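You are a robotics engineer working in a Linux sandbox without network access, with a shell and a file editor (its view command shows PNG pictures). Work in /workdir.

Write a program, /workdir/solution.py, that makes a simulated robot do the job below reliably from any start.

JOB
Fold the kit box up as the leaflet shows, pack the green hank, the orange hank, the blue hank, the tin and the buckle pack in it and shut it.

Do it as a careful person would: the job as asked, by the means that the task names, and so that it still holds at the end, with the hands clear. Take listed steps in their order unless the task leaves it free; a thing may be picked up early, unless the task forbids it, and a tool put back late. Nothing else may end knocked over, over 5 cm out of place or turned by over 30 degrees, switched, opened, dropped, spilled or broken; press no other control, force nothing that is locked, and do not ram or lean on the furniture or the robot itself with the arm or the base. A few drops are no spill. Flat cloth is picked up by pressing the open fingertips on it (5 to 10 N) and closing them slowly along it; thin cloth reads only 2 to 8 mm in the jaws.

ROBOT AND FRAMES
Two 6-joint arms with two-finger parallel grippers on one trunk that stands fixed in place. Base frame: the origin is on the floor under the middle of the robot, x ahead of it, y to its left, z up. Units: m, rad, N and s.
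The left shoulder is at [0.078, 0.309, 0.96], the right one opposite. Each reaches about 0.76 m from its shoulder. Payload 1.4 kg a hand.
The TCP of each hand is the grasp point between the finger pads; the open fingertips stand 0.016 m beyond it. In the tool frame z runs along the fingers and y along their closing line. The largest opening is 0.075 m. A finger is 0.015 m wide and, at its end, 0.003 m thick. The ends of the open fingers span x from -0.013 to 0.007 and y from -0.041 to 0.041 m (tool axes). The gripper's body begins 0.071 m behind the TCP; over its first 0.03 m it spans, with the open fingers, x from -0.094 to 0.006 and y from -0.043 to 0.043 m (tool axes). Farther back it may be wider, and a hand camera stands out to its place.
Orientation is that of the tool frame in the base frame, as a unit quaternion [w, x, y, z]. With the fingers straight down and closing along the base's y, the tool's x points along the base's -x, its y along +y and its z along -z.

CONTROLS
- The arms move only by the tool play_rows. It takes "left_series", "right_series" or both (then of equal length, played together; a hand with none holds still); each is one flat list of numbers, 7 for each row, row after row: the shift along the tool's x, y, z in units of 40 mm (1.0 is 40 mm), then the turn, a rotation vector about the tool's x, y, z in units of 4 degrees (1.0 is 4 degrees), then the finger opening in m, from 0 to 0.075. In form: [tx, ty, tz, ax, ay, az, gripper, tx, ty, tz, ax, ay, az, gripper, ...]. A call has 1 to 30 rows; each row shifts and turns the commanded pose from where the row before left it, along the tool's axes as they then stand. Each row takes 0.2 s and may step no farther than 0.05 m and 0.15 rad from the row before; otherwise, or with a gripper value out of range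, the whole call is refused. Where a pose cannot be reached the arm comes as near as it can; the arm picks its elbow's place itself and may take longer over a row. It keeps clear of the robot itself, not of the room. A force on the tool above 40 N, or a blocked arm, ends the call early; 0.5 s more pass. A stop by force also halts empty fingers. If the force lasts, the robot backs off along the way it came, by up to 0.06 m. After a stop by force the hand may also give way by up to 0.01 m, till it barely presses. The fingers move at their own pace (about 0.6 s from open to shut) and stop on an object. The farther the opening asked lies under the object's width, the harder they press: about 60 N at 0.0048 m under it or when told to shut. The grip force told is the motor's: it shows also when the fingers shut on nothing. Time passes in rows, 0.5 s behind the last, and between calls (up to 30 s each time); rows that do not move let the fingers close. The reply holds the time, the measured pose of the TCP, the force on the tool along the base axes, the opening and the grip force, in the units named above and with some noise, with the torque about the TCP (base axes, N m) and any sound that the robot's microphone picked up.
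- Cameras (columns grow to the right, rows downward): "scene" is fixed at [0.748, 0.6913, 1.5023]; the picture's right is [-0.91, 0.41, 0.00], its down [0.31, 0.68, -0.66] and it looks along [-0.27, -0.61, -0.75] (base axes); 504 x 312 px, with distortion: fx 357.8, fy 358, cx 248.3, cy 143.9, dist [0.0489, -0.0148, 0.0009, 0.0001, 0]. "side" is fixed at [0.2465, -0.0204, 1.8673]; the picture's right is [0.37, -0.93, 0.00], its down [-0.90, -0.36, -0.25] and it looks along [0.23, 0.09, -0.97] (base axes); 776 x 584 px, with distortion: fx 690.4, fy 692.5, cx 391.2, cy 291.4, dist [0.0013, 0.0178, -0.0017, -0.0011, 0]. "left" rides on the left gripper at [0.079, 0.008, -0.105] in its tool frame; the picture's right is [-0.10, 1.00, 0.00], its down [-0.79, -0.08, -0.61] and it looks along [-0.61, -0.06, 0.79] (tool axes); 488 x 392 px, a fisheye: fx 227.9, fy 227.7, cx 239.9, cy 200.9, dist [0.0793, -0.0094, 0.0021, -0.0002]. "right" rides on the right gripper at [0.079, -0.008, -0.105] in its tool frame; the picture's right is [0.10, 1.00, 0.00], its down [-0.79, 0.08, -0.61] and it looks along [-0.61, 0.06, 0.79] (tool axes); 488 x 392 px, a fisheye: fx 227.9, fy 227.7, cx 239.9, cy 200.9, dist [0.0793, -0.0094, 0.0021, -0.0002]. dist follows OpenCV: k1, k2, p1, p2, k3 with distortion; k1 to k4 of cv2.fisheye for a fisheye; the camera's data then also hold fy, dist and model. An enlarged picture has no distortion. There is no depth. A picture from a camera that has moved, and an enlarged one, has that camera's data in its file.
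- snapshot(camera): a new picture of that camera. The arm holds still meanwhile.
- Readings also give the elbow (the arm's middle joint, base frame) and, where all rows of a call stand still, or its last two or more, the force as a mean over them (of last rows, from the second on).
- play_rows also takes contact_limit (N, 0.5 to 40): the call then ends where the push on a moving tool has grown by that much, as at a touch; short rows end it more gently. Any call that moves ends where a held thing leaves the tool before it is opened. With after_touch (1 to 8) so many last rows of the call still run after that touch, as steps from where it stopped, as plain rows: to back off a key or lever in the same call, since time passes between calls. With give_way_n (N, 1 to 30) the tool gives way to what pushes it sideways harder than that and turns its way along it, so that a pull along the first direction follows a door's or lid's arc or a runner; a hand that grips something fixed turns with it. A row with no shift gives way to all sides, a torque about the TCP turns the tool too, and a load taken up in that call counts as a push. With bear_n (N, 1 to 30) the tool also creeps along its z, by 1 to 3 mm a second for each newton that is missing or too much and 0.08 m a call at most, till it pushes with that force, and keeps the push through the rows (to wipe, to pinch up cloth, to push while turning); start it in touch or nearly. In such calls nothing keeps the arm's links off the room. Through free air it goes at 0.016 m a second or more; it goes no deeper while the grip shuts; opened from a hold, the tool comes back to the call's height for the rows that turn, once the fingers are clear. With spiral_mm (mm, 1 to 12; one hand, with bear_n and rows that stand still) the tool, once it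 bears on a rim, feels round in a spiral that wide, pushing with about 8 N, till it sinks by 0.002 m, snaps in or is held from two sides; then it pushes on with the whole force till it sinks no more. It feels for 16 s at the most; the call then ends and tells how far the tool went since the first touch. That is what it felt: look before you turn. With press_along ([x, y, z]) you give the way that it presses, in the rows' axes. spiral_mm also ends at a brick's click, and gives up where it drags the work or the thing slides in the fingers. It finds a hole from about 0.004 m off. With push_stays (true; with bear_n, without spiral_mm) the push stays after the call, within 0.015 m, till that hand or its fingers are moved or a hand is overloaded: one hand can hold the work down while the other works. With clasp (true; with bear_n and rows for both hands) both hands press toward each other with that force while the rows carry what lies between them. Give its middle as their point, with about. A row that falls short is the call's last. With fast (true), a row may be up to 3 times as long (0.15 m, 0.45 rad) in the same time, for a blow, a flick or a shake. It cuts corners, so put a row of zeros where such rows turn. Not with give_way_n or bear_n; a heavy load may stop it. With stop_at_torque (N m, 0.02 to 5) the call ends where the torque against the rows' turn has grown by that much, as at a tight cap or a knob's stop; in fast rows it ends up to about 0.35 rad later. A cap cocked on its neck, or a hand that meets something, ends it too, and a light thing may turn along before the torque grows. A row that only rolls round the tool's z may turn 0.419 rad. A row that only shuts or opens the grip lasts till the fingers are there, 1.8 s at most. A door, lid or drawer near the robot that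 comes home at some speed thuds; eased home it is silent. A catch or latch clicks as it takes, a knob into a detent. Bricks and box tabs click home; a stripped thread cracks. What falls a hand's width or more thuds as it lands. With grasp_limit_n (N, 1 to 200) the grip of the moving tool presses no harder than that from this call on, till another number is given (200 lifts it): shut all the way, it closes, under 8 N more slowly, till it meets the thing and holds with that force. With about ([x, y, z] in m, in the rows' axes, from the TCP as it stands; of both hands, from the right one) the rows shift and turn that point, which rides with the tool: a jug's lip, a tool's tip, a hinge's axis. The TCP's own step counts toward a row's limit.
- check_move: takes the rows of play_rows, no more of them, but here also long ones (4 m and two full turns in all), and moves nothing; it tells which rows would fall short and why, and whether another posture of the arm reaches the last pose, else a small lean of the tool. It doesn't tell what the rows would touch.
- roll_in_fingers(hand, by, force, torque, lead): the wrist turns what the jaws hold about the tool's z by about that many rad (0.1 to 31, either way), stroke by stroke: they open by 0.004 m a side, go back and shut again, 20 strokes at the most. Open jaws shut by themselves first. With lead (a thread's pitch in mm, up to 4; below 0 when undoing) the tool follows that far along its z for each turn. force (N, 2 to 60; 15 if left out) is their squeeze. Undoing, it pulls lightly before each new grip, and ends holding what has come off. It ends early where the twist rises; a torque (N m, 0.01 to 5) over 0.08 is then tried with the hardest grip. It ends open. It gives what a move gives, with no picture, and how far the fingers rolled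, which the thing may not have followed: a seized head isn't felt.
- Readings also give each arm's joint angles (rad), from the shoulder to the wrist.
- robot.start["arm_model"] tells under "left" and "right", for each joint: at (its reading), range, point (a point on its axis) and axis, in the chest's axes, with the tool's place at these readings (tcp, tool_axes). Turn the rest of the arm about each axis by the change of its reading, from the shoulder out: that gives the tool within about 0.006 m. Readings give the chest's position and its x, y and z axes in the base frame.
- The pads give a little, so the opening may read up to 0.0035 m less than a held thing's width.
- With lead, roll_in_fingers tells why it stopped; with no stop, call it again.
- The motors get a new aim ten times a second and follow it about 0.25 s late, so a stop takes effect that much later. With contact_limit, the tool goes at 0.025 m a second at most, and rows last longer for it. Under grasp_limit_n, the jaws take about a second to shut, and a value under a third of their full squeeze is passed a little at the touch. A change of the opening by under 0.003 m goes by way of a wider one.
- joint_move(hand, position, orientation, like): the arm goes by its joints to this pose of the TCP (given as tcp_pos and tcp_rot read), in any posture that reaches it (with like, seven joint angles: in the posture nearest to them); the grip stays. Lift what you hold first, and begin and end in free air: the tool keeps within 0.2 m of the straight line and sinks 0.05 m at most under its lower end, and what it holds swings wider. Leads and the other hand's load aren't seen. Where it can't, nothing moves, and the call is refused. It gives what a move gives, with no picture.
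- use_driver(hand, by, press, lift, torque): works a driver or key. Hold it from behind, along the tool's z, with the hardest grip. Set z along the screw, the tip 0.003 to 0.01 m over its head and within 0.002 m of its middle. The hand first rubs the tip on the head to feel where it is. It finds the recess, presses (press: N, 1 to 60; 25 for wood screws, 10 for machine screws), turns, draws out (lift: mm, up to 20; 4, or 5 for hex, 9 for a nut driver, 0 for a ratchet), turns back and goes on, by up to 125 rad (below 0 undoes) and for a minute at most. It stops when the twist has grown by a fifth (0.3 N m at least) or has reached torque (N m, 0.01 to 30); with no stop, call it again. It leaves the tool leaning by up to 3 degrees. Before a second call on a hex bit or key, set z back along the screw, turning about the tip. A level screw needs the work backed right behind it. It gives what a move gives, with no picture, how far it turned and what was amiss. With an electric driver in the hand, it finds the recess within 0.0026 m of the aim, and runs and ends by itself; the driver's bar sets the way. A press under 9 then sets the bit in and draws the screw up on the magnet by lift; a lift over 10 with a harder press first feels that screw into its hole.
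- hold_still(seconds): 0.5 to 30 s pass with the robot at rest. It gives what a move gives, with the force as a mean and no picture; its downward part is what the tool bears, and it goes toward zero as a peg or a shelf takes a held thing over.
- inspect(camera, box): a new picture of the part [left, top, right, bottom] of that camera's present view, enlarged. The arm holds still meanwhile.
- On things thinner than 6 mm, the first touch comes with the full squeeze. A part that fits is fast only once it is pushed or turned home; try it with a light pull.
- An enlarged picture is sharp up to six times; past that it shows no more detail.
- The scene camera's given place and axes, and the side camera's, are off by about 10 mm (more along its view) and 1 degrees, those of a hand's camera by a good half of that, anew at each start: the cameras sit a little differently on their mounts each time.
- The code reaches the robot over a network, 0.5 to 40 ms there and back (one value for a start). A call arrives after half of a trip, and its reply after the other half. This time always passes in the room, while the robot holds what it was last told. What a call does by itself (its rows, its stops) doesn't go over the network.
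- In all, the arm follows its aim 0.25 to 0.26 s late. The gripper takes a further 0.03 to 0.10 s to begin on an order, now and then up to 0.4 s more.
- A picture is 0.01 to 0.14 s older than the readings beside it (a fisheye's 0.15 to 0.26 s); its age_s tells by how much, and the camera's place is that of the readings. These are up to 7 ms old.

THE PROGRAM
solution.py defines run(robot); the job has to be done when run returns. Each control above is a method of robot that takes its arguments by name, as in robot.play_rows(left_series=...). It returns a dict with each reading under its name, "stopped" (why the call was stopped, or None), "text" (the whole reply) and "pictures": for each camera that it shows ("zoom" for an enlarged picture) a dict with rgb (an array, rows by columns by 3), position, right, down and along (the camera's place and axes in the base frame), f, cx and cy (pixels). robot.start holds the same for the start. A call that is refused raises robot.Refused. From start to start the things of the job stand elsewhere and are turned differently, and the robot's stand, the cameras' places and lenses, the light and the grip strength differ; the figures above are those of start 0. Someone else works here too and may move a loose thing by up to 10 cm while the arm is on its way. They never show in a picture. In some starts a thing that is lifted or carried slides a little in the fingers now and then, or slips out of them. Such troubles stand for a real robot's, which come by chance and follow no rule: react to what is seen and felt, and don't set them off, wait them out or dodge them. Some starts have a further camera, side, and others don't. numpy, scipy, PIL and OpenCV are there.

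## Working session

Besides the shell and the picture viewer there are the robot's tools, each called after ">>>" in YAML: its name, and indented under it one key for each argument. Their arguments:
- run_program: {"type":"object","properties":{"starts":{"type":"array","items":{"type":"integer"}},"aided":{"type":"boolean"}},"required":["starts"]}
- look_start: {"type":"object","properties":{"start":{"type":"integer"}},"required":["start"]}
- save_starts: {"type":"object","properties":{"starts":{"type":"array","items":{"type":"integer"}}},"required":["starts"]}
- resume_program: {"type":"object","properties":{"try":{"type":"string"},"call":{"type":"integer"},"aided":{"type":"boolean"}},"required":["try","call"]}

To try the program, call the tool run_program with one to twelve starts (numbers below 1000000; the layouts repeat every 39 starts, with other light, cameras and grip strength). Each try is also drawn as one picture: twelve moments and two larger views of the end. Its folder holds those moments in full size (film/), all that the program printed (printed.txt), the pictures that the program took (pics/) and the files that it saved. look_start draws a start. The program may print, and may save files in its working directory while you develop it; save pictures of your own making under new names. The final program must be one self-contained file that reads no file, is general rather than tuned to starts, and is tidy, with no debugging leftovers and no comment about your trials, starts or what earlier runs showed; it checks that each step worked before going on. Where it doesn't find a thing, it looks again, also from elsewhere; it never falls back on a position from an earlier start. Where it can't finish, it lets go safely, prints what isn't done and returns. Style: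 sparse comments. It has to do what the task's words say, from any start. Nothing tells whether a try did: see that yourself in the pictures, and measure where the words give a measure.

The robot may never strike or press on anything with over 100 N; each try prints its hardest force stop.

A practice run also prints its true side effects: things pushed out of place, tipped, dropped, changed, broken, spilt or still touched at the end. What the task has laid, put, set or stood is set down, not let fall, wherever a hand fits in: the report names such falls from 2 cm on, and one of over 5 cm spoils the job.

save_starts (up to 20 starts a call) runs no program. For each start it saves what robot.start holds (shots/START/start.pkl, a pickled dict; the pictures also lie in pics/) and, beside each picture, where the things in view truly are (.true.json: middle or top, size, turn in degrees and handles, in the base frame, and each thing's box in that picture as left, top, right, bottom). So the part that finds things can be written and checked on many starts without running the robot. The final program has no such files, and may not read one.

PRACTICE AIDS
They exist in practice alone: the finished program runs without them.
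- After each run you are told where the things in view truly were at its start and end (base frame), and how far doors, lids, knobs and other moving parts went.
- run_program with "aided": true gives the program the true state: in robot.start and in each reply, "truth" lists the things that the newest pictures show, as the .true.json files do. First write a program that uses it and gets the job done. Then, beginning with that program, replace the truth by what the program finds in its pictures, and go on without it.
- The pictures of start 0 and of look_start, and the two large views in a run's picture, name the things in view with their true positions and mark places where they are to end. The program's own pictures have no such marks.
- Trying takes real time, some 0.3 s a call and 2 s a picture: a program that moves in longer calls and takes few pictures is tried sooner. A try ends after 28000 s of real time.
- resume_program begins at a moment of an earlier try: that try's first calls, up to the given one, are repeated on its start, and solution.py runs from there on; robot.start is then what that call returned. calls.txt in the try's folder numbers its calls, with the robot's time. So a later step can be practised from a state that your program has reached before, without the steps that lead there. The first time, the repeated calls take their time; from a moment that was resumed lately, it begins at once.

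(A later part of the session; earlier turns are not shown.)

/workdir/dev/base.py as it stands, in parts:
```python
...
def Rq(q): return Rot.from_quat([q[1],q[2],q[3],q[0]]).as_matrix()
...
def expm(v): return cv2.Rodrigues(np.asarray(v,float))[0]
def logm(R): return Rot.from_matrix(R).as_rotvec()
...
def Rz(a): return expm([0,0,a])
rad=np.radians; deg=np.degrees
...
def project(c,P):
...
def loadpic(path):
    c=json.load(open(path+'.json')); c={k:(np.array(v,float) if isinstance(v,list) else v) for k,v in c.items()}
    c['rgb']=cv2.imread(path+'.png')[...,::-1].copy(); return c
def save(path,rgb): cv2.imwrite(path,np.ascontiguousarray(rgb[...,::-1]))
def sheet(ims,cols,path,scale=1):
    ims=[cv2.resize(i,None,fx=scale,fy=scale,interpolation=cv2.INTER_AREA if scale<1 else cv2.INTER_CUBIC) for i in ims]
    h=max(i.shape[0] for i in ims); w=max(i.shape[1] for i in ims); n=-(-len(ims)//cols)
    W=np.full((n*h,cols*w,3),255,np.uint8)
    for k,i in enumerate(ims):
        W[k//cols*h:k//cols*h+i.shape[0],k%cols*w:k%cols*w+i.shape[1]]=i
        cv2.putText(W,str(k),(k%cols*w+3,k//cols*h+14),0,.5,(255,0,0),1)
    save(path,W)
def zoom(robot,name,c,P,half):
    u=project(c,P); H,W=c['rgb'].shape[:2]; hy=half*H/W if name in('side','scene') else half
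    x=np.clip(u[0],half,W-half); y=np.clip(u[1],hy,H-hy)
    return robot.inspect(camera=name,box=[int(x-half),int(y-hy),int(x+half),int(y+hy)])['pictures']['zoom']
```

>>> run_program:
  starts: [0]

```text
start 0: the program ran to its end; ended at 72 s after 96 calls; force stops 0; side effects: none; picture: runs/006_start0/film.png
truly, at the start (base frame, m): kit box middle [0.477, -0.028, 0.741], turned 5.0 degrees; green hank middle [0.458, -0.31, 0.75], turned 135.0 degrees; kit box inside top [0.477, -0.026, 0.743], turned 5.0 degrees; orange hank middle [0.44, -0.417, 0.75], turned 129.0 degrees; blue hank middle [0.595, 0.379, 0.75], turned 136.0 degrees; tin middle [0.575, -0.369, 0.749], turned -84.0 degrees; buckle pack middle [0.365, 0.397, 0.749], turned -157.0 degrees; cord end fuser plug middle [0.38, 0.553, 0.83], turned 180.0 degrees; charging pad plug middle [0.1, 0.553, 0.83], turned 180.0 degrees; kit box left front ear middle [0.359, -0.146, 0.741], turned to -0.0 degrees (shut 90.0, open 0.0); cord end fuser cord middle [0.379, 0.641, 0.76]; kit box lid flap middle [0.451, 0.281, 0.741], turned to 0.0 degrees (shut 90.0, open 0.0); kit box left side middle [0.349, -0.039, 0.741], turned to 0.0 degrees (shut 90.0, open 0.0); kit box left lid wing middle [0.342, 0.176, 0.741], turned to 0.0 degrees (shut 90.0, open 0.0); kit box wall top middle [0.489, -0.166, 0.741], turned to -0.0 degrees (shut 90.0, open 0.0); kit box front wall middle [0.486, -0.136, 0.741], turned to -0.0 degrees (shut 90.0, open 0.0)
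truly, at the end (base frame, m): kit box middle [0.477, -0.028, 0.741], turned 5.0 degrees; green hank middle [0.458, -0.31, 0.75], turned 135.0 degrees; kit box inside top [0.477, -0.026, 0.743], turned 5.0 degrees; orange hank middle [0.44, -0.417, 0.75], turned 129.0 degrees; blue hank middle [0.595, 0.379, 0.75], turned 136.0 degrees; tin middle [0.575, -0.369, 0.749], turned -84.0 degrees; buckle pack middle [0.365, 0.397, 0.749], turned -157.0 degrees; cord end fuser plug middle [0.38, 0.553, 0.83], turned 180.0 degrees; charging pad plug middle [0.1, 0.553, 0.83], turned 180.0 degrees; kit box lid flap middle [0.451, 0.281, 0.741], turned to 0.0 degrees (shut 90.0, open 0.0); cord end fuser cord middle [0.379, 0.641, 0.76]; kit box left lid wing middle [0.342, 0.176, 0.741], turned to 0.0 degrees (shut 90.0, open 0.0); kit box left front ear middle [0.359, -0.146, 0.741], turned to -0.0 degrees (shut 90.0, open 0.0); kit box lid middle [0.459, 0.182, 0.741], turned to 0.0 degrees (shut 90.0, open 0.0); kit box inner wall middle [0.492, -0.195, 0.741], turned to -0.0 degrees (shut 90.0, open 0.0); kit box wall top middle [0.489, -0.166, 0.741], turned to -0.0 degrees (shut 90.0, open 0.0)
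truly, parts that move: kit box left front ear turns from 90 (shut) to 0 (open) degrees: -0 at the start, -0 to -0 on the way, -0 at the end; kit box lid flap turns from 90 (shut) to 0 (open) degrees: 0 at the start, 0 to 0 on the way, 0 at the end; kit box left side turns from 90 (shut) to 0 (open) degrees: 0 at the start, 0 to 0 on the way, 0 at the end; kit box left lid wing turns from 90 (shut) to 0 (open) degrees: 0 at the start, 0 to 0 on the way, 0 at the end; kit box wall top turns from 90 (shut) to 0 (open) degrees: -0 at the start, -0 to -0 on the way, -0 at the end; kit box front wall turns from 90 (shut) to 0 (open) degrees: -0 at the start, -0 to -0 on the way, -0 at the end; kit box lid turns from 90 (shut) to 0 (open) degrees: 0 at the start, 0 to 0 on the way, 0 at the end; fuser power key slides from 0 (shut) to 2 (open) mm: -0 at the start, -0 to -0 on the way, -0 at the end
0 [0.4988, -0.0502, 1.1974] [0.705, -0.007, 0.709, 0.002] 0.0754
1 [0.5018, -0.0473, 1.1976] [0.502, 0.5, 0.504, 0.494] 0.0754
2 [0.5018, -0.0474, 1.1977] [0.501, 0.5, 0.503, 0.495] 0.0
3 [0.5, -0.0525, 1.199] [0.707, 0.003, 0.707, 0.003] 0.0
4 [0.5018, -0.0476, 1.197] [0.653, 0.27, 0.656, 0.267] 0.0749
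```

```bash
cd /workdir; d=$(ls -d runs/* | tail -1); echo $d; python3 - <<EOF
import sys,glob; sys.path.insert(0,'dev')
from base import *
f=sorted(glob.glob('$d/pics/*zoom.png'))
sheet([cv2.imread(x)[...,::-1] for x in f],4,'pics/a.png',.62)
EOF
```

```text
runs/006_start0
```

View /workdir/pics/a.png

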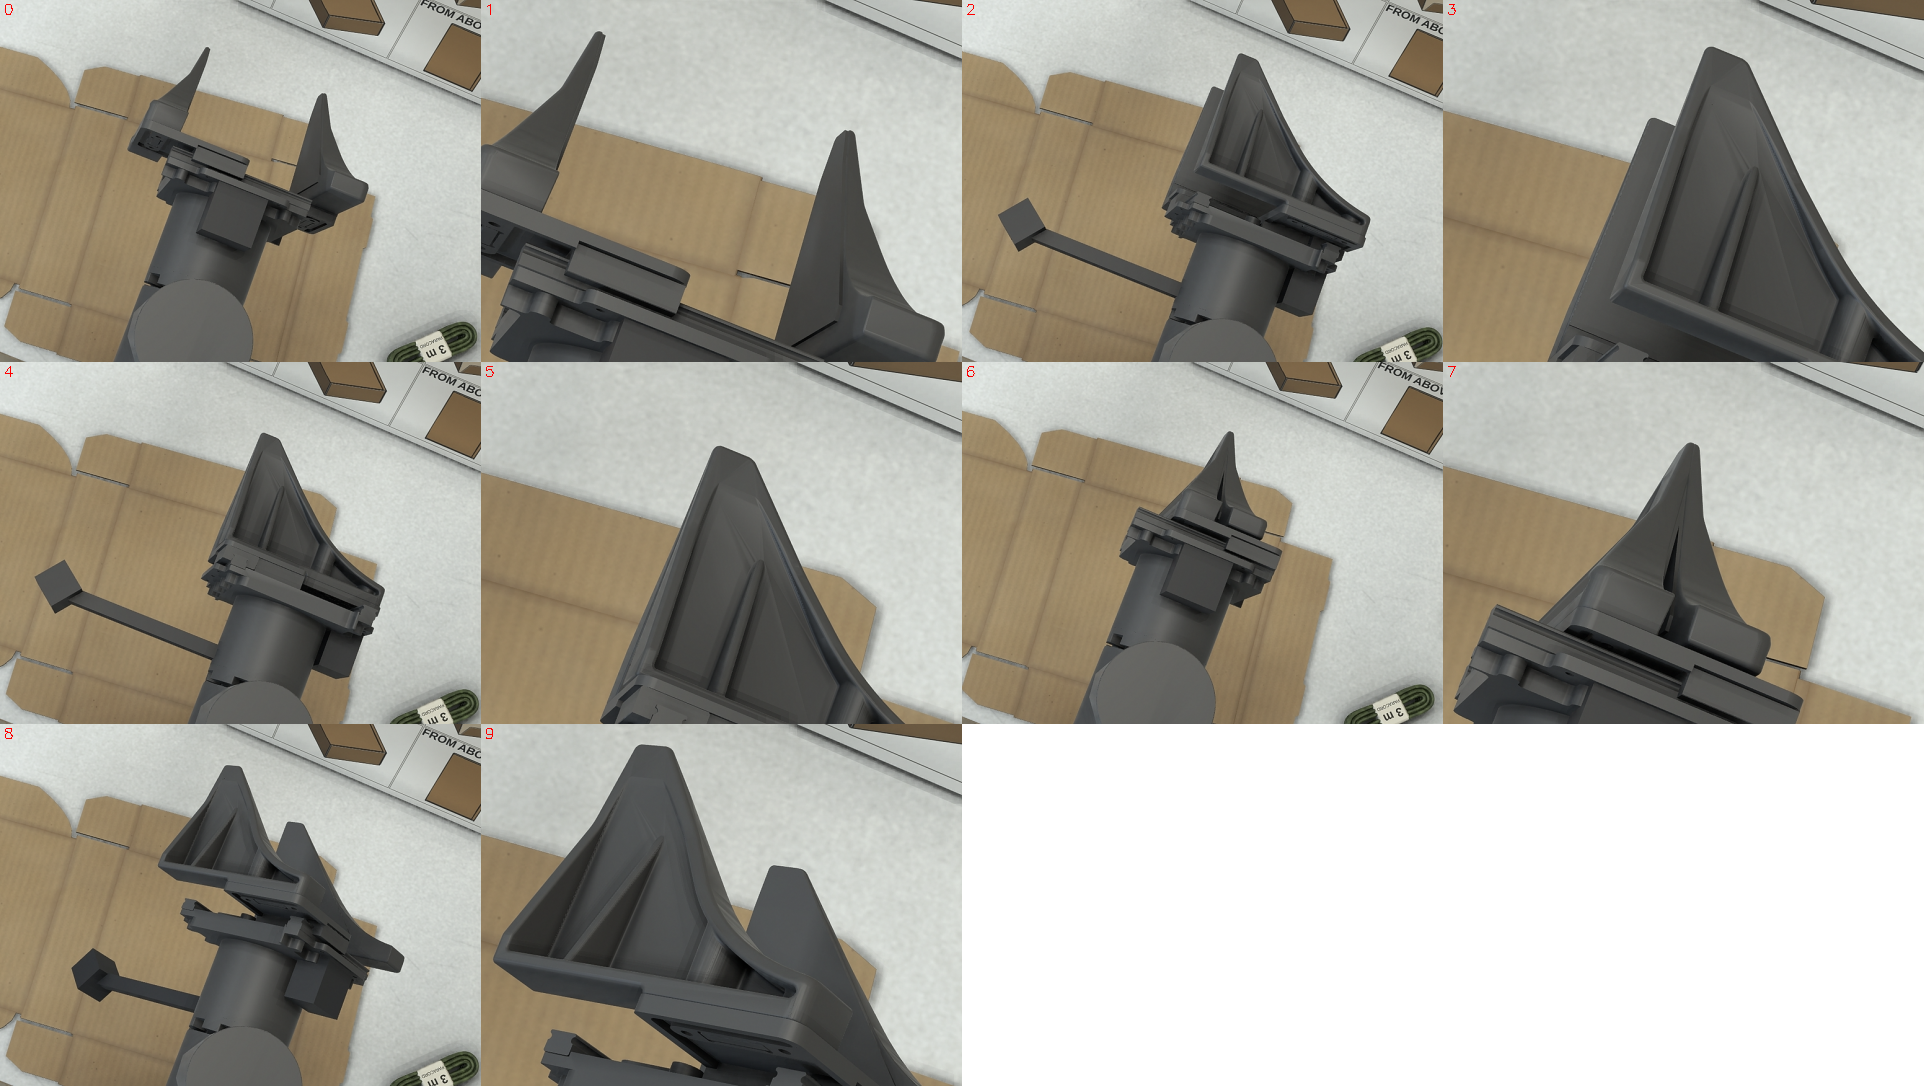

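```bash
cd /workdir; cat > /tmp/r.py <<'EOF'
import sys,glob; sys.path.insert(0,'dev')
from base import *
yaw=rad(5.2); c0=np.array([.477,-.028,.743]); R=Rz(yaw)
res=.0004
ys=np.arange(.36,-.22,-res); xs=np.arange(.18,-.18,-res)
Y,X=np.meshgrid(ys,xs)
P=np.stack([X,Y,0*X],-1)@R.T+c0
acc=np.zeros(P.shape); w=np.zeros(P.shape[:2])
for i in range(2,8):
    c=loadpic('runs/005_start0/pics/%03d_zoom'%i); u=project(c,P).astype(np.float32)
    im=cv2.remap(c['rgb'],u[...,0],u[...,1],cv2.INTER_CUBIC).astype(float)
    m=np.clip(np.minimum(np.minimum(u[...,0],775-u[...,0]),np.minimum(u[...,1],583-u[...,1]))-2,0,50)
    acc+=im*m[...,None]; w+=m
im=(acc/(w[...,None]+1e-6)).clip(0,255).astype(np.uint8)
save('pics/rect.png',im); print(im.shape)
EOF
python3 /tmp/r.py
```

```text
(900, 1450, 3)
```

View /workdir/pics/rect.png

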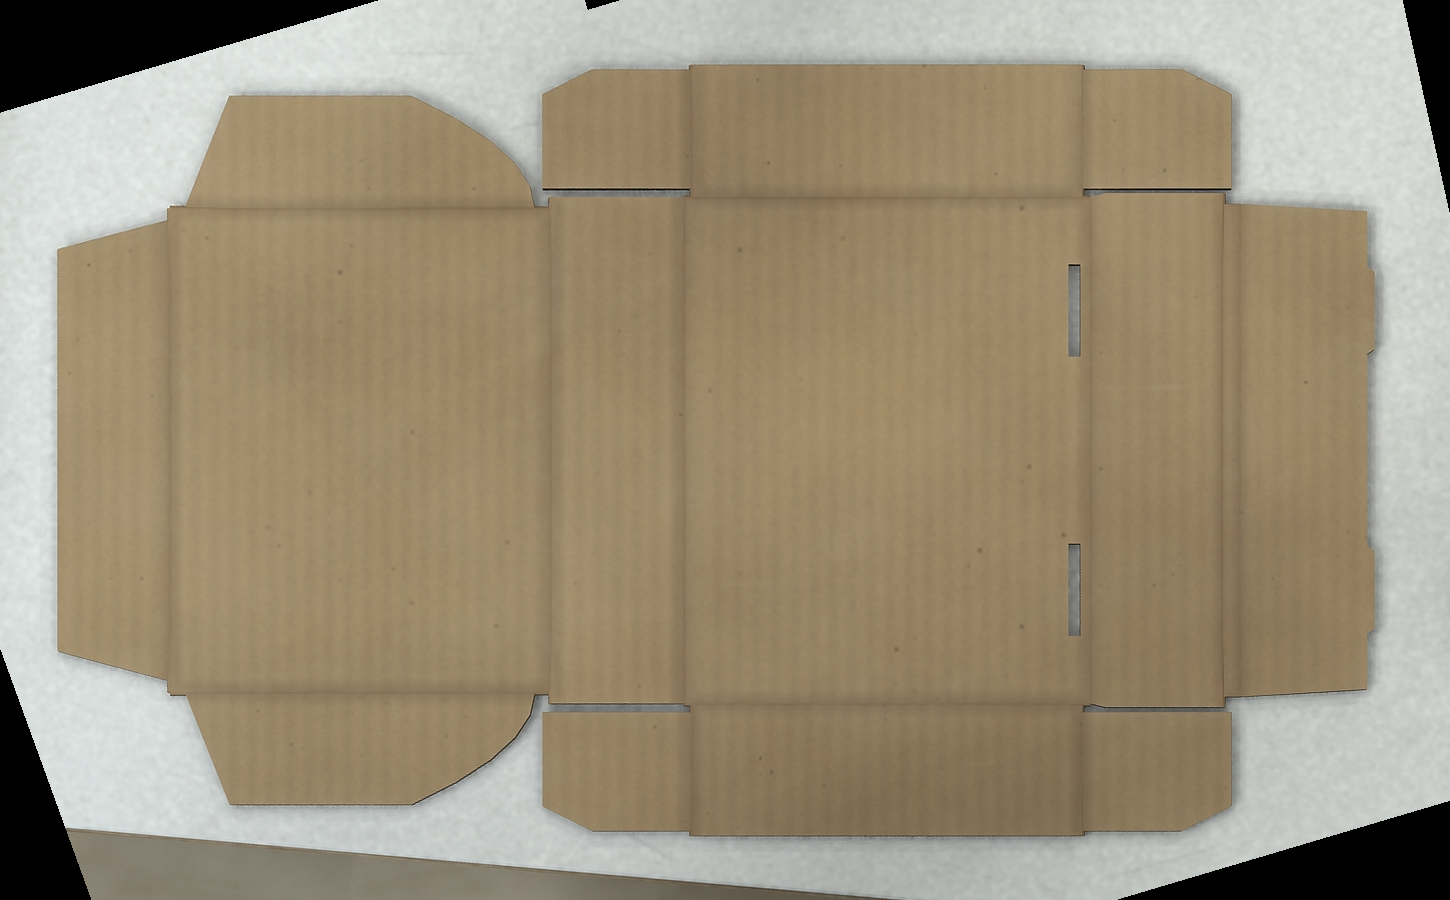

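```bash
cd /workdir; cat > dev/model.py <<'EOF'
from base import *
TH=.003
def mm(a): return np.array(a,float)/1000
def both(a): return a+[(-x,y) for x,y in a[::-1]]
def flip(a,sx,sy=1): return [(x*sx,y*sy) for x,y in a]
SIDE=[(101.5,-79),(154.5,-79),(154.5,79),(101.5,79)]
EAR=[(105,78.3),(153,78.3),(153,118.5),(143,138.2),(105,138.2)]
WING=[(97,141.3),(106,143),(115.2,149),(124.5,159.5),(133.3,173.5),(142,190.8),(142,263.9),(97,281)]
PANELS={'base':(None,None,None,both([(101.5,-81.5),(101.5,81.5)])),
 'front':('base',(0,-81.5),(-1,0),both([(103,-135.5),(103,-81.5)])),
 'top':('front',(0,-134.5),(-1,0),both([(98.6,-141.4),(98.8,-134.5)])),
 'inner':('top',(0,-141.4),(-1,0),both([(39,-193),(41,-196),(71,-196),(73,-193),(96,-193),(98.6,-141.4)])),
 'back':('base',(0,81.5),(1,0),both([(101.5,81.5),(101.5,135.5)])),
 'lid':('back',(0,134.5),(1,0),both([(98,134.5),(98,289)])),
 'flap':('lid',(0,287.6),(1,0),both([(92.6,287.6),(80.6,333)]))}
for s,n in((1,'R'),(-1,'L')):
    PANELS['side'+n]=('base',(s*101.5,0),(0,-s),flip(SIDE,s))
    PANELS['earF'+n]=('side'+n,(0,-78.3),(-1,0),flip(EAR,s,-1))
    PANELS['earB'+n]=('side'+n,(0,78.3),(1,0),flip(EAR,s))
    PANELS['wing'+n]=('lid',(s*97,0),(0,-s),flip(WING,s))
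HALF=[(0,-193),(39,-193),(41,-196),(71,-196),(73,-193),(96,-193),(98.8,-135.5),(103,-135.5),None,(105,-138.2),(143,-138.2),(153,-118.5),(153,-79),(154.5,-79),(154.5,79),(153,79),(153,118.5),(143,138.2),(105,138.2),None,(98,141.5)]+WING[1:-1]+[(98,280.6),(98,289),(92.2,289),(80.6,333),(0,333)]
def outline(step=.006):
    P=[];N=[]
    for s in(1,-1):
        for a,b in zip(HALF,HALF[1:]):
            if a is None or b is None: continue
            a,b=mm(a),mm(b); L=np.linalg.norm(b-a)
            if L<.008: continue
            n=max(1,int(L/step)); d=(b-a)/L
            for t in (np.arange(n)+.5)/n:
                p=a+(b-a)*(.5+(t-.5)*(1-.003/L)); P.append([s*p[0],p[1],TH]); N.append([s*d[1],-d[0],0])
    return np.array(P),np.array(N)
def poses(ang):
    T={}
    for n,(par,piv,ax,_) in PANELS.items():
        if par is None: T[n]=(np.eye(3),np.zeros(3)); continue
        R,t=T[par]; E=expm(np.array([*ax,0.])*rad(ang.get(n,0))); p=np.r_[mm(piv),TH/2]
        T[n]=(R@E,t+R@(p-E@p))
    return T
def polys(ang,z=TH/2):
    T=poses(ang)
    return {n:np.c_[mm(v[3]),np.full(len(v[3]),z)]@T[n][0].T+T[n][1] for n,v in PANELS.items()}
def draw(c,R,t,ang,im=None,col=(0,255,0),k=1):
    im=cv2.resize(c['rgb'],None,fx=k,fy=k,interpolation=cv2.INTER_CUBIC) if im is None else im
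    for n,P in polys(ang).items():
        Q=np.concatenate([np.linspace(a,b,8) for a,b in zip(P,np.roll(P,-1,0))])
        u=(project(c,Q@R.T+t)+.5)*k-.5
        cv2.polylines(im,[np.round(u*16).clip(-1e6,1e6).astype(np.int32)],True,col,1,cv2.LINE_AA,4)
    return im
def sample(im,u):
    u=u.astype(np.float32); return cv2.remap(im,u[...,0],u[...,1],cv2.INTER_LINEAR,borderMode=cv2.BORDER_CONSTANT,borderValue=0)
def white(c):
    im=c['rgb'].astype(np.float32); s=im.sum(2)+1; sat=(im.max(2)-im.min(2))/s*3
    m=(sat<.22)&(s>np.percentile(s,70))
    w=np.median(im[m],0) if m.sum()>50 else np.ones(3)*200
    return im/w.astype(np.float32)
def fitflat(c,R,t,widths=(25,12,6,3,2)):
    im=white(c); br=im[...,0]-im[...,2]; lum=im.mean(2); P,N=outline()
    for w in widths:
        X=P@R.T+t; u=project(c,X); tn=project(c,X+np.cross([0,0,1],N)@R.T*.001)-u; n=project(c,X+N@R.T*.001)-u
        tn/=np.linalg.norm(tn,axis=1)[:,None]; m=np.c_[tn[:,1],-tn[:,0]]; n=m*np.sign((m*n).sum(1))[:,None]
        s=np.arange(-w-4,w+4.01,.5); U=u[:,None]+s[None,:,None]*n[:,None]
        B=sample(br,U); L=sample(lum,U); Bs=cv2.GaussianBlur(B,(9,1),1.6)
        g=Bs[:,:-4]-Bs[:,4:]; g=g[:,6:-6]; k=g.argmax(1); i=np.arange(len(u)); k1=k.clip(1,g.shape[1]-2)
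        a,b,d=g[i,k1-1],g[i,k1],g[i,k1+1]; off=s[k1+8]+.5*np.clip(.5*(a-d)/(a-2*b+d-1e-9),-1,1)
        ok=(b>.06)&(k==k1)&(L[i,(k1+15).clip(0,len(s)-1)]>.45)&(L[i,k1+1]>.25)&(Bs[i,k1+1]>.12)
        if ok.sum()<20: return R,t,0,9
        tgt=u+off[:,None]*n
        for _ in range(4):
            X=P[ok]@R.T+t; u0=project(c,X); r=((tgt[ok]-u0)*n[ok]).sum(1); cen=c['position']
            Jm=np.stack([((project(c,X+d)-u0)*n[ok]).sum(1)/1e-4 for d in [*np.eye(3)*1e-4]+[np.cross(e*1e-4,X-cen) for e in np.eye(3)]],1)
            W=1/(1+(r/(w*.3))**2)
            d=np.linalg.solve(Jm.T@(Jm*W[:,None])+np.diag([1/.02**2]*3+[1/.1**2]*3)*w,Jm.T@(W*r))
            E=expm(d[3:]); R=E@R; t=E@(t-cen)+cen+d[:3]
    return R,t,int((abs(r)<1).sum()),float(np.median(abs(r)))
EOF
cat > /tmp/c.py <<'EOF'
import sys; sys.path.insert(0,'dev')
from model import *
st,data=pickle.load(open('runs/006_start0/data.pkl','rb'))
R0=Rz(rad(5.2)); t0=np.array([.477,-.028,.74]); ims=[]; out=[]
for h,r,c,p,Rc in data:
    R,t,n,e=fitflat(c,R0,t0)
    # true camera/tool pose
    A=R0@R.T; pr=np.array(r[h+'_tcp_pos']); pt=A@(pr-t)+t0; Rr=Rq(r[h+'_tcp_rot'])
    print(h[0],n,'%.2f'%e,'read-cmd',(pr-p)*1e3,'true-read',((pt-pr)*1e3).round(1),'rot',deg(logm(A)).round(1),'in tool',deg(Rr.T@logm(A)).round(1),np.array(r[h+'_joint angles'])[J].round(2))
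    ims.append(draw(c,R,t,{})); out.append((h,r,c,A,pt))
pickle.dump(out,open('/tmp/he.pkl','wb'))
sheet(ims[:6]+ims[12:18],4,'pics/a.png')
EOF
python3 /tmp/c.py
```

```text
r 146 0.09 read-cmd [3.1684 0.336  5.9929] true-read [-3.1  2.8 10.8] rot [ 2.1 -1.9 -3.4] in tool [ 1.  -3.4  2.6] [0.56 0.65 1.7  0.13 1.4  0.17]
r 235 0.10 read-cmd [ 0.9634 -0.1938 -2.8152] true-read [-1.3  5.5  8.9] rot [ 1.9 -2.9 -3.5] in tool [-0.  -3.6  3.4] [0.62 0.49 1.89 0.33 1.64 0.46]
r 172 0.08 read-cmd [0.2153 1.4033 4.5069] true-read [-4.1  5.1  4.7] rot [ 0.4 -2.3 -3.1] in tool [ 3.2 -1.1  1.8] [ 0.51  0.88  0.74  1.35  1.16 -0.84]
r 146 0.08 read-cmd [ 0.9417 -0.8236  3.8394] true-read [-3.7  4.6  2.8] rot [ 1.  -3.3 -3.5] in tool [ 3.3 -2.   3. ] [ 0.57  1.09  0.72  1.23  1.46 -0.68]
r 200 0.10 read-cmd [-1.4838 -1.3536 -5.9448] true-read [0.1 3.9 5.7] rot [-0.1 -3.5 -3.3] in tool [ 2.8 -2.8  2.8] [ 0.29  0.54  1.37  1.13  1.46 -0.42]
r 165 0.09 read-cmd [-0.446   3.9734  6.3219] true-read [-6.6  7.8  8.2] rot [ 2.4 -2.4 -3.1] in tool [ 2.7 -2.4  2.8] [ 0.65  0.62  1.49  0.57  1.52 -0.58]
r 183 0.09 read-cmd [ 1.4166 -1.4068 -1.5808] true-read [2.2 1.5 2.5] rot [-1.2 -3.2 -3.3] in tool [ 2.1 -3.4  2.5] [ 0.28  0.44  1.62  1.16  1.28 -0.1 ]
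r 178 0.09 read-cmd [-1.9014  1.5539  3.1172] true-read [-4.7  9.7  5.7] rot [ 2.7 -3.3 -3. ] in tool [-0.  -3.4  3.9] [0.81 0.76 1.37 0.68 1.92 0.45]
r 246 0.10 read-cmd [ 0.7066  0.5339 -1.1621] true-read [-1.6  1.6 13.6] rot [ 1.7 -2.8 -3.1] in tool [ 1.2 -3.5  2.6] [ 0.23 -0.01  2.44  0.08  1.43 -0.04]
r 243 0.09 read-cmd [-2.483   0.2771 -0.3885] true-read [-2.6 -0.  11.6] rot [ 0.9 -2.  -2.9] in tool [ 2.4 -2.3  1.6] [ 0.1   0.19  2.14  0.28  1.09 -0.53]
r 170 0.08 read-cmd [ 1.2324 -0.1865  5.5498] true-read [-3.9  1.8  6.3] rot [ 0.8 -2.  -3.4] in tool [ 3.2 -1.3  2. ] [ 0.39  0.95  0.75  1.11  1.14 -0.83]
r 201 0.12 read-cmd [-3.3243 -2.2549 -7.8257] true-read [-4.3  3.  11.5] rot [ 2.1 -2.6 -3.3] in tool [ 3.2 -1.9  2.9] [ 0.44  0.17  2.08  0.36  1.46 -0.74]
l 132 0.08 read-cmd [4.6667 0.0221 9.0823] true-read [-1.7  2.9 -1. ] rot [-1.   0.5  2.7] in tool [-0.9  0.8 -2.6] [ 0.08  0.49  2.04 -0.18  1.48 -0.61]
l 211 0.09 read-cmd [-2.0281  0.8114 -3.3929] true-read [-2.3  3.9  1.6] rot [ 1.1 -0.1  2.9] in tool [-1.3  0.2 -2.8] [ 0.1   0.24  1.8   1.03  1.53 -0.26]
l 213 0.11 read-cmd [-2.6137 -0.959   1.1257] true-read [-2.3  1.4 -1.5] rot [0.4 1.6 2.5] in tool [-0.6  1.1 -2.8] [-0.03  0.57  1.66  0.59  1.01 -0.94]
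l 169 0.09 read-cmd [ 0.7876 -1.2019 -3.0811] true-read [1.  4.4 2.4] rot [ 1.  -0.9  2.6] in tool [-1.1  0.8 -2.6] [ 0.52  0.3   1.89  0.95  1.76 -0.48]
l 190 0.09 read-cmd [-2.4492 -1.7276  2.9985] true-read [-0.3  3.7  1.4] rot [ 0.7 -0.4  2.7] in tool [-0.3  1.4 -2.4] [ 0.52  0.65  1.21  1.06  1.75 -1.04]
l 214 0.08 read-cmd [ 2.2518 -1.6896 -4.2668] true-read [-1.2  2.7 -1.4] rot [ 1.7 -0.3  2.6] in tool [-1.9  0.  -2.5] [ 0.43  0.59  1.29  1.17  1.38 -0.  ]
l 139 0.11 read-cmd [1.614  2.1392 4.599 ] true-read [ 1.6  6.5 -1.9] rot [2.  0.7 2.7] in tool [ 0.5  1.7 -2.9] [ 0.47  1.12  0.66  1.27  1.24 -1.52]
l 148 0.10 read-cmd [-1.6364 -1.6428 -6.4263] true-read [-1.9  3.3 -1.3] rot [0.5 0.5 2.8] in tool [-0.7  1.3 -2.4] [ 0.35  0.58  1.65  0.48  1.42 -0.86]
l 151 0.10 read-cmd [-0.2971  0.9787  4.3127] true-read [-0.3  4.5  0.3] rot [ 0.7 -0.3  2.8] in tool [-0.5  1.4 -2.5] [ 0.52  0.99  0.78  1.14  1.72 -0.9 ]
l 235 0.10 read-cmd [ 0.0677 -0.7877 -3.2374] true-read [-1.6  2.9 -0.9] rot [0.1 0.8 2.8] in tool [-1.2  0.6 -2.6] [ 0.04  0.28  2.22  0.15  1.28 -0.38]
l 225 0.09 read-cmd [ 2.11   -1.3138 -1.1493] true-read [ 1.5  4.  -2. ] rot [ 0.6 -0.6  2.9] in tool [-1.8 -1.  -2.2] [0.64 0.2  2.31 0.15 1.66 0.55]
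l 230 0.09 read-cmd [-2.0469  0.5613  0.774 ] true-read [-2.8  2.1 -1. ] rot [0.8 1.7 2.3] in tool [-0.4  1.1 -2.7] [-0.1   0.41  1.65  0.99  0.96 -1.12]
```

View /workdir/pics/a.png

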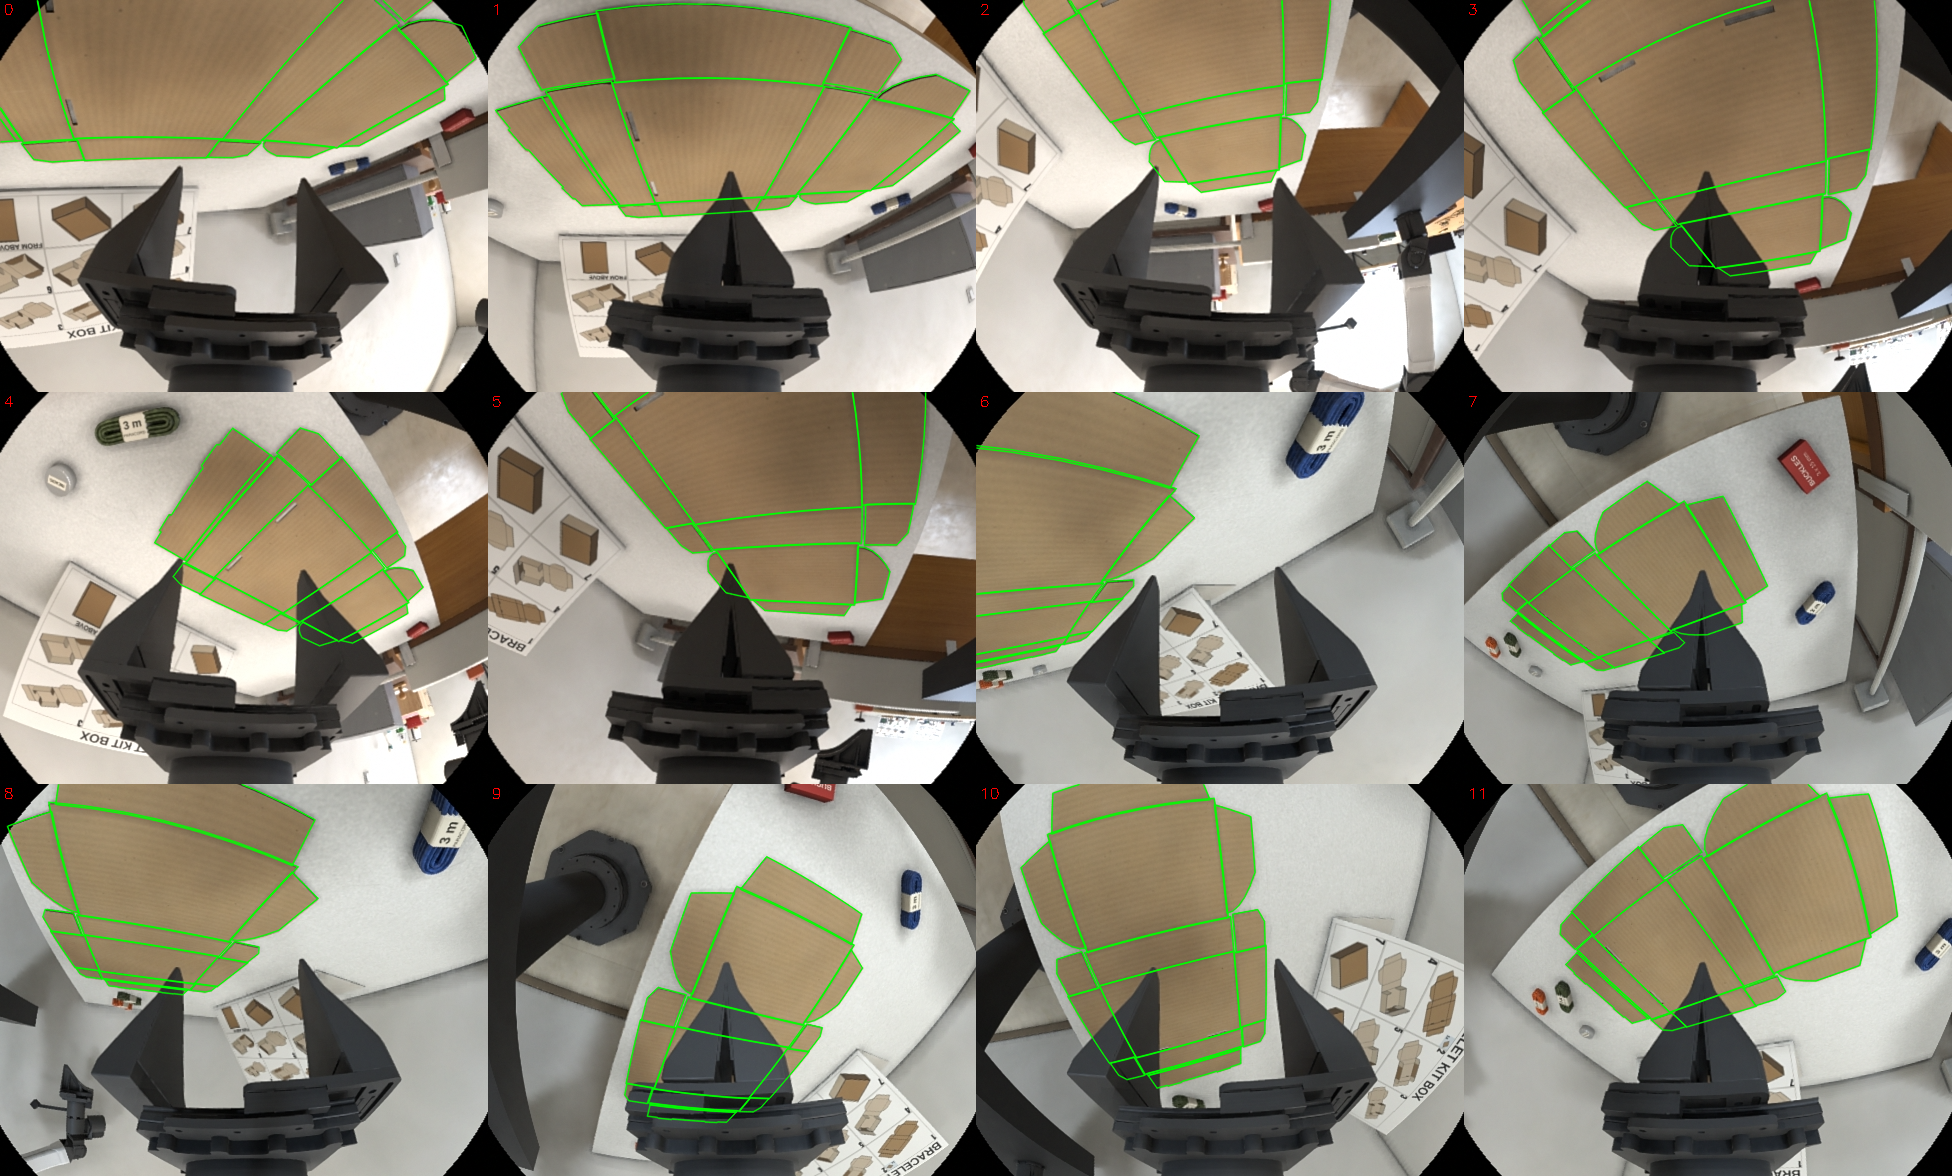

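```bash
cd /workdir; cat > /tmp/d.py <<'EOF'
import sys; sys.path.insert(0,'dev')
from model import *
st,data=pickle.load(open('runs/006_start0/data.pkl','rb')); out=pickle.load(open('/tmp/he.pkl','rb'))
K={h:Kin(st['arm_model'][h]) for h in('left','right')}
def sk(v): return np.array([[0,-v[2],v[1]],[v[2],0,-v[0]],[-v[1],v[0],0]])
def feats(h,r,mode):
    q=np.array(r[h+'_joint angles'])[J]; p,R,P,A=K[h].fk(q,True); Jm=K[h].jac(q)[2]
    F=[Jm]
    camo=np.array([.079,.008 if h=='left' else -.008,-.105])
    F.append(np.block([[R,R@sk(camo)],[np.zeros((3,3)),R]]))
    mass=[(1,(P[1]+P[2])/2,1.4),(2,(P[2]+P[3])/2,1.0),(3,P[4],.45),(4,P[5],.4),(5,p+R@[-.04,0,-.09],.7)]
    tau=np.array([sum(A[j]@np.cross(c-P[j],[0,0,-9.81*m]) for k,c,m in mass if k>=j) for j in range(6)])
    if 'g' in mode: F.append((Jm*tau)[:,1:5])
    if 's' in mode: F.append((Jm*np.sign(tau))[:,3:6])
    if 'q' in mode: F.append(Jm*(q-K[h].q0))
    if 'b' in mode: F.append(np.block([[np.eye(3),-sk(p-P[0])],[np.zeros((3,3)),np.eye(3)]]))
    return np.hstack(F),tau
for mode in('','g','gs','gq','gb'):
  for h in('right','left'):
    X=[];Y=[]
    for hh,r,c,A,pt in out:
        if hh!=h: continue
        F,tau=feats(h,r,mode); pr=np.array(r[h+'_tcp_pos'])
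        B=np.c_[np.r_[1,0,0,0,0,0],np.r_[0,1,0,0,0,0],np.r_[np.cross([0,0,1],pr-[.477,-.028,.74]),0,0,1]]
        X.append(np.c_[B,F]); Y.append(np.r_[pt-pr,logm(A)])
    X=np.vstack(X);Y=np.concatenate(Y); w=np.tile([1/.0007]*3+[1/.003]*3,len(Y)//6)
    sg=[.0005,.0005,.004]+[.03]*6+[.005]*3+[.012]*3; sg+=[.02]*(X.shape[1]-len(sg))
    x=np.linalg.solve(X.T@(X*w[:,None]**2)+np.diag(1/np.array(sg)**2),X.T@(Y*w**2))
    e=(Y-X@x).reshape(-1,6)
    print(mode,h,'rms mm',(e[:,:3].std(0)*1e3).round(2),'deg',deg(e[:,3:].std(0)).round(2),'off',deg(x[3:9]).round(1),'cam',(x[9:12]*1e3).round(1),deg(x[12:15]).round(1),'rest',deg(x[15:]).round(2))
for h,r,c,A,pt in out[:2]+out[12:14]:
    p=np.array(r[h+'_tcp_pos']); R=Rq(r[h+'_tcp_rot']); q=np.array(r[h+'_joint angles'])[J]
    print(R.T@(c['position']-p), (K[h].fk(q)[0]-p)*1e3, project(c,np.array([[0,-.0375,.016],[0,.0375,.016],[0,0,.016]])@R.T+p).round(1).tolist())
EOF
python3 /tmp/d.py
python3 - <<'EOF'
import sys; sys.path.insert(0,'/workdir/dev')
from model import *
ims=[]
for s in range(6):
    st=pickle.load(open(f'/workdir/shots/{s}/start.pkl','rb'))
    for h in('left','right'):
        c=st['pictures'][h]; p=np.array(st[h+'_tcp_pos']); R=Rq(st[h+'_tcp_rot']); k=3
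        im=cv2.resize(c['rgb'],None,fx=k,fy=k,interpolation=cv2.INTER_CUBIC)
        for x in(-.007,.004):
            for y in(-.0377,.0377):
                u=(project(c,R@[x,y,.016]+p)+.5)*k; cv2.circle(im,tuple(u.astype(int)),2,(255,0,0),-1)
        ims.append(im[150*k:250*k,140*k:340*k])
sheet(ims,3,'/workdir/pics/a.png')
EOF
```

```text
 right rms mm [1.22 1.5  2.25] deg [0.22 0.18 0.21] off [ 0.7 -0.3  0.7 -3.   1.2  3.3] cam [ 0.5  4.2 -6.2] [ 0.7 -0.8  0.4] rest []
 left rms mm [0.77 0.9  0.84] deg [0.19 0.11 0.15] off [ 0.1 -0.  -0.   0.6  1.8  2.2] cam [1.1 0.5 1. ] [ 0.1 -0.5 -0.4] rest []
g right rms mm [1.07 1.49 0.91] deg [0.18 0.29 0.22] off [ 0.6 -3.1  3.8 -3.1  1.1  3.4] cam [ 0.3  4.5 -3. ] [ 0.7 -0.8  0.4] rest [ 0.18 -0.41  0.38  1.38]
g left rms mm [0.71 0.85 0.65] deg [0.19 0.12 0.14] off [ 0.1 -0.6  0.3  0.5  1.7  2.2] cam [1.1 0.7 1.5] [ 0.1 -0.4 -0.4] rest [ 0.05 -0.05  0.17 -0.26]
gs right rms mm [1.01 1.46 0.9 ] deg [0.18 0.31 0.23] off [ 0.6 -3.1  4.  -3.1  1.   3.4] cam [ 0.1  4.5 -2.9] [ 0.7 -0.9  0.4] rest [ 0.18 -0.44  0.34  0.99  0.04  0.15  0.04]
gs left rms mm [0.72 0.86 0.64] deg [0.18 0.12 0.13] off [ 0.1 -0.6  0.3  0.4  1.7  2.2] cam [1.1 0.7 1.5] [ 0.1 -0.4 -0.4] rest [ 0.05 -0.05  0.17 -0.07  0.16 -0.04  0.05]
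gq right rms mm [1.04 1.34 1.04] deg [0.16 0.28 0.26] off [ 0.5 -2.9  4.  -3.5  1.1  3.4] cam [-0.2  4.7 -2.2] [ 0.6 -0.8  0.3] rest [ 0.12 -0.38 -0.1   0.52  0.62  0.06 -0.55 -0.86 -0.25  0.12]
gq left rms mm [0.65 0.77 0.63] deg [0.18 0.11 0.13] off [ 0.4 -0.2 -0.7  0.6  1.7  2.1] cam [1.1 0.8 1.1] [ 0.1 -0.4 -0.4] rest [ 0.01  0.12  0.17  0.53 -0.28  0.43  0.24  0.15  0.41 -0.17]
gb right rms mm [0.42 0.92 0.29] deg [0.09 0.07 0.15] off [ 0.2  0.5  0.1 -3.3  0.6  3.2] cam [-1.5  2.1 -2.3] [ 0.4 -0.5  0.4] rest [ 0.03 -0.08  0.25  0.88 -0.75 -0.24  0.17 -0.33 -0.68  0.09]
gb left rms mm [0.47 0.79 0.34] deg [0.05 0.1  0.11] off [ 0.   0.4 -0.3  0.3  1.3  2.3] cam [1.9 0.8 1.8] [ 0.1 -0.4 -0.4] rest [ 0.03  0.1   0.21  0.71  0.1  -0.09  0.02  0.09 -1.06 -0.01]
[ 0.0796 -0.0065 -0.1047] [-0.2324 -0.1806 -0.2209] [[179.9, 179.2], [295.8, 188.4], [238.6, 183.5]]
[ 0.0794 -0.007  -0.1047] [ 0.0651  0.0961 -0.1022] [[180.5, 179.3], [296.4, 188.7], [239.2, 183.8]]
[ 0.0792  0.0059 -0.1047] [ 0.4782 -0.5654  0.128 ] [[185.8, 188.1], [301.8, 178.5], [243.1, 183.1]]
[ 0.0796  0.0061 -0.1043] [-0.1503 -0.0737 -0.2021] [[185.1, 189.2], [301.2, 179.4], [242.4, 184.1]]
```

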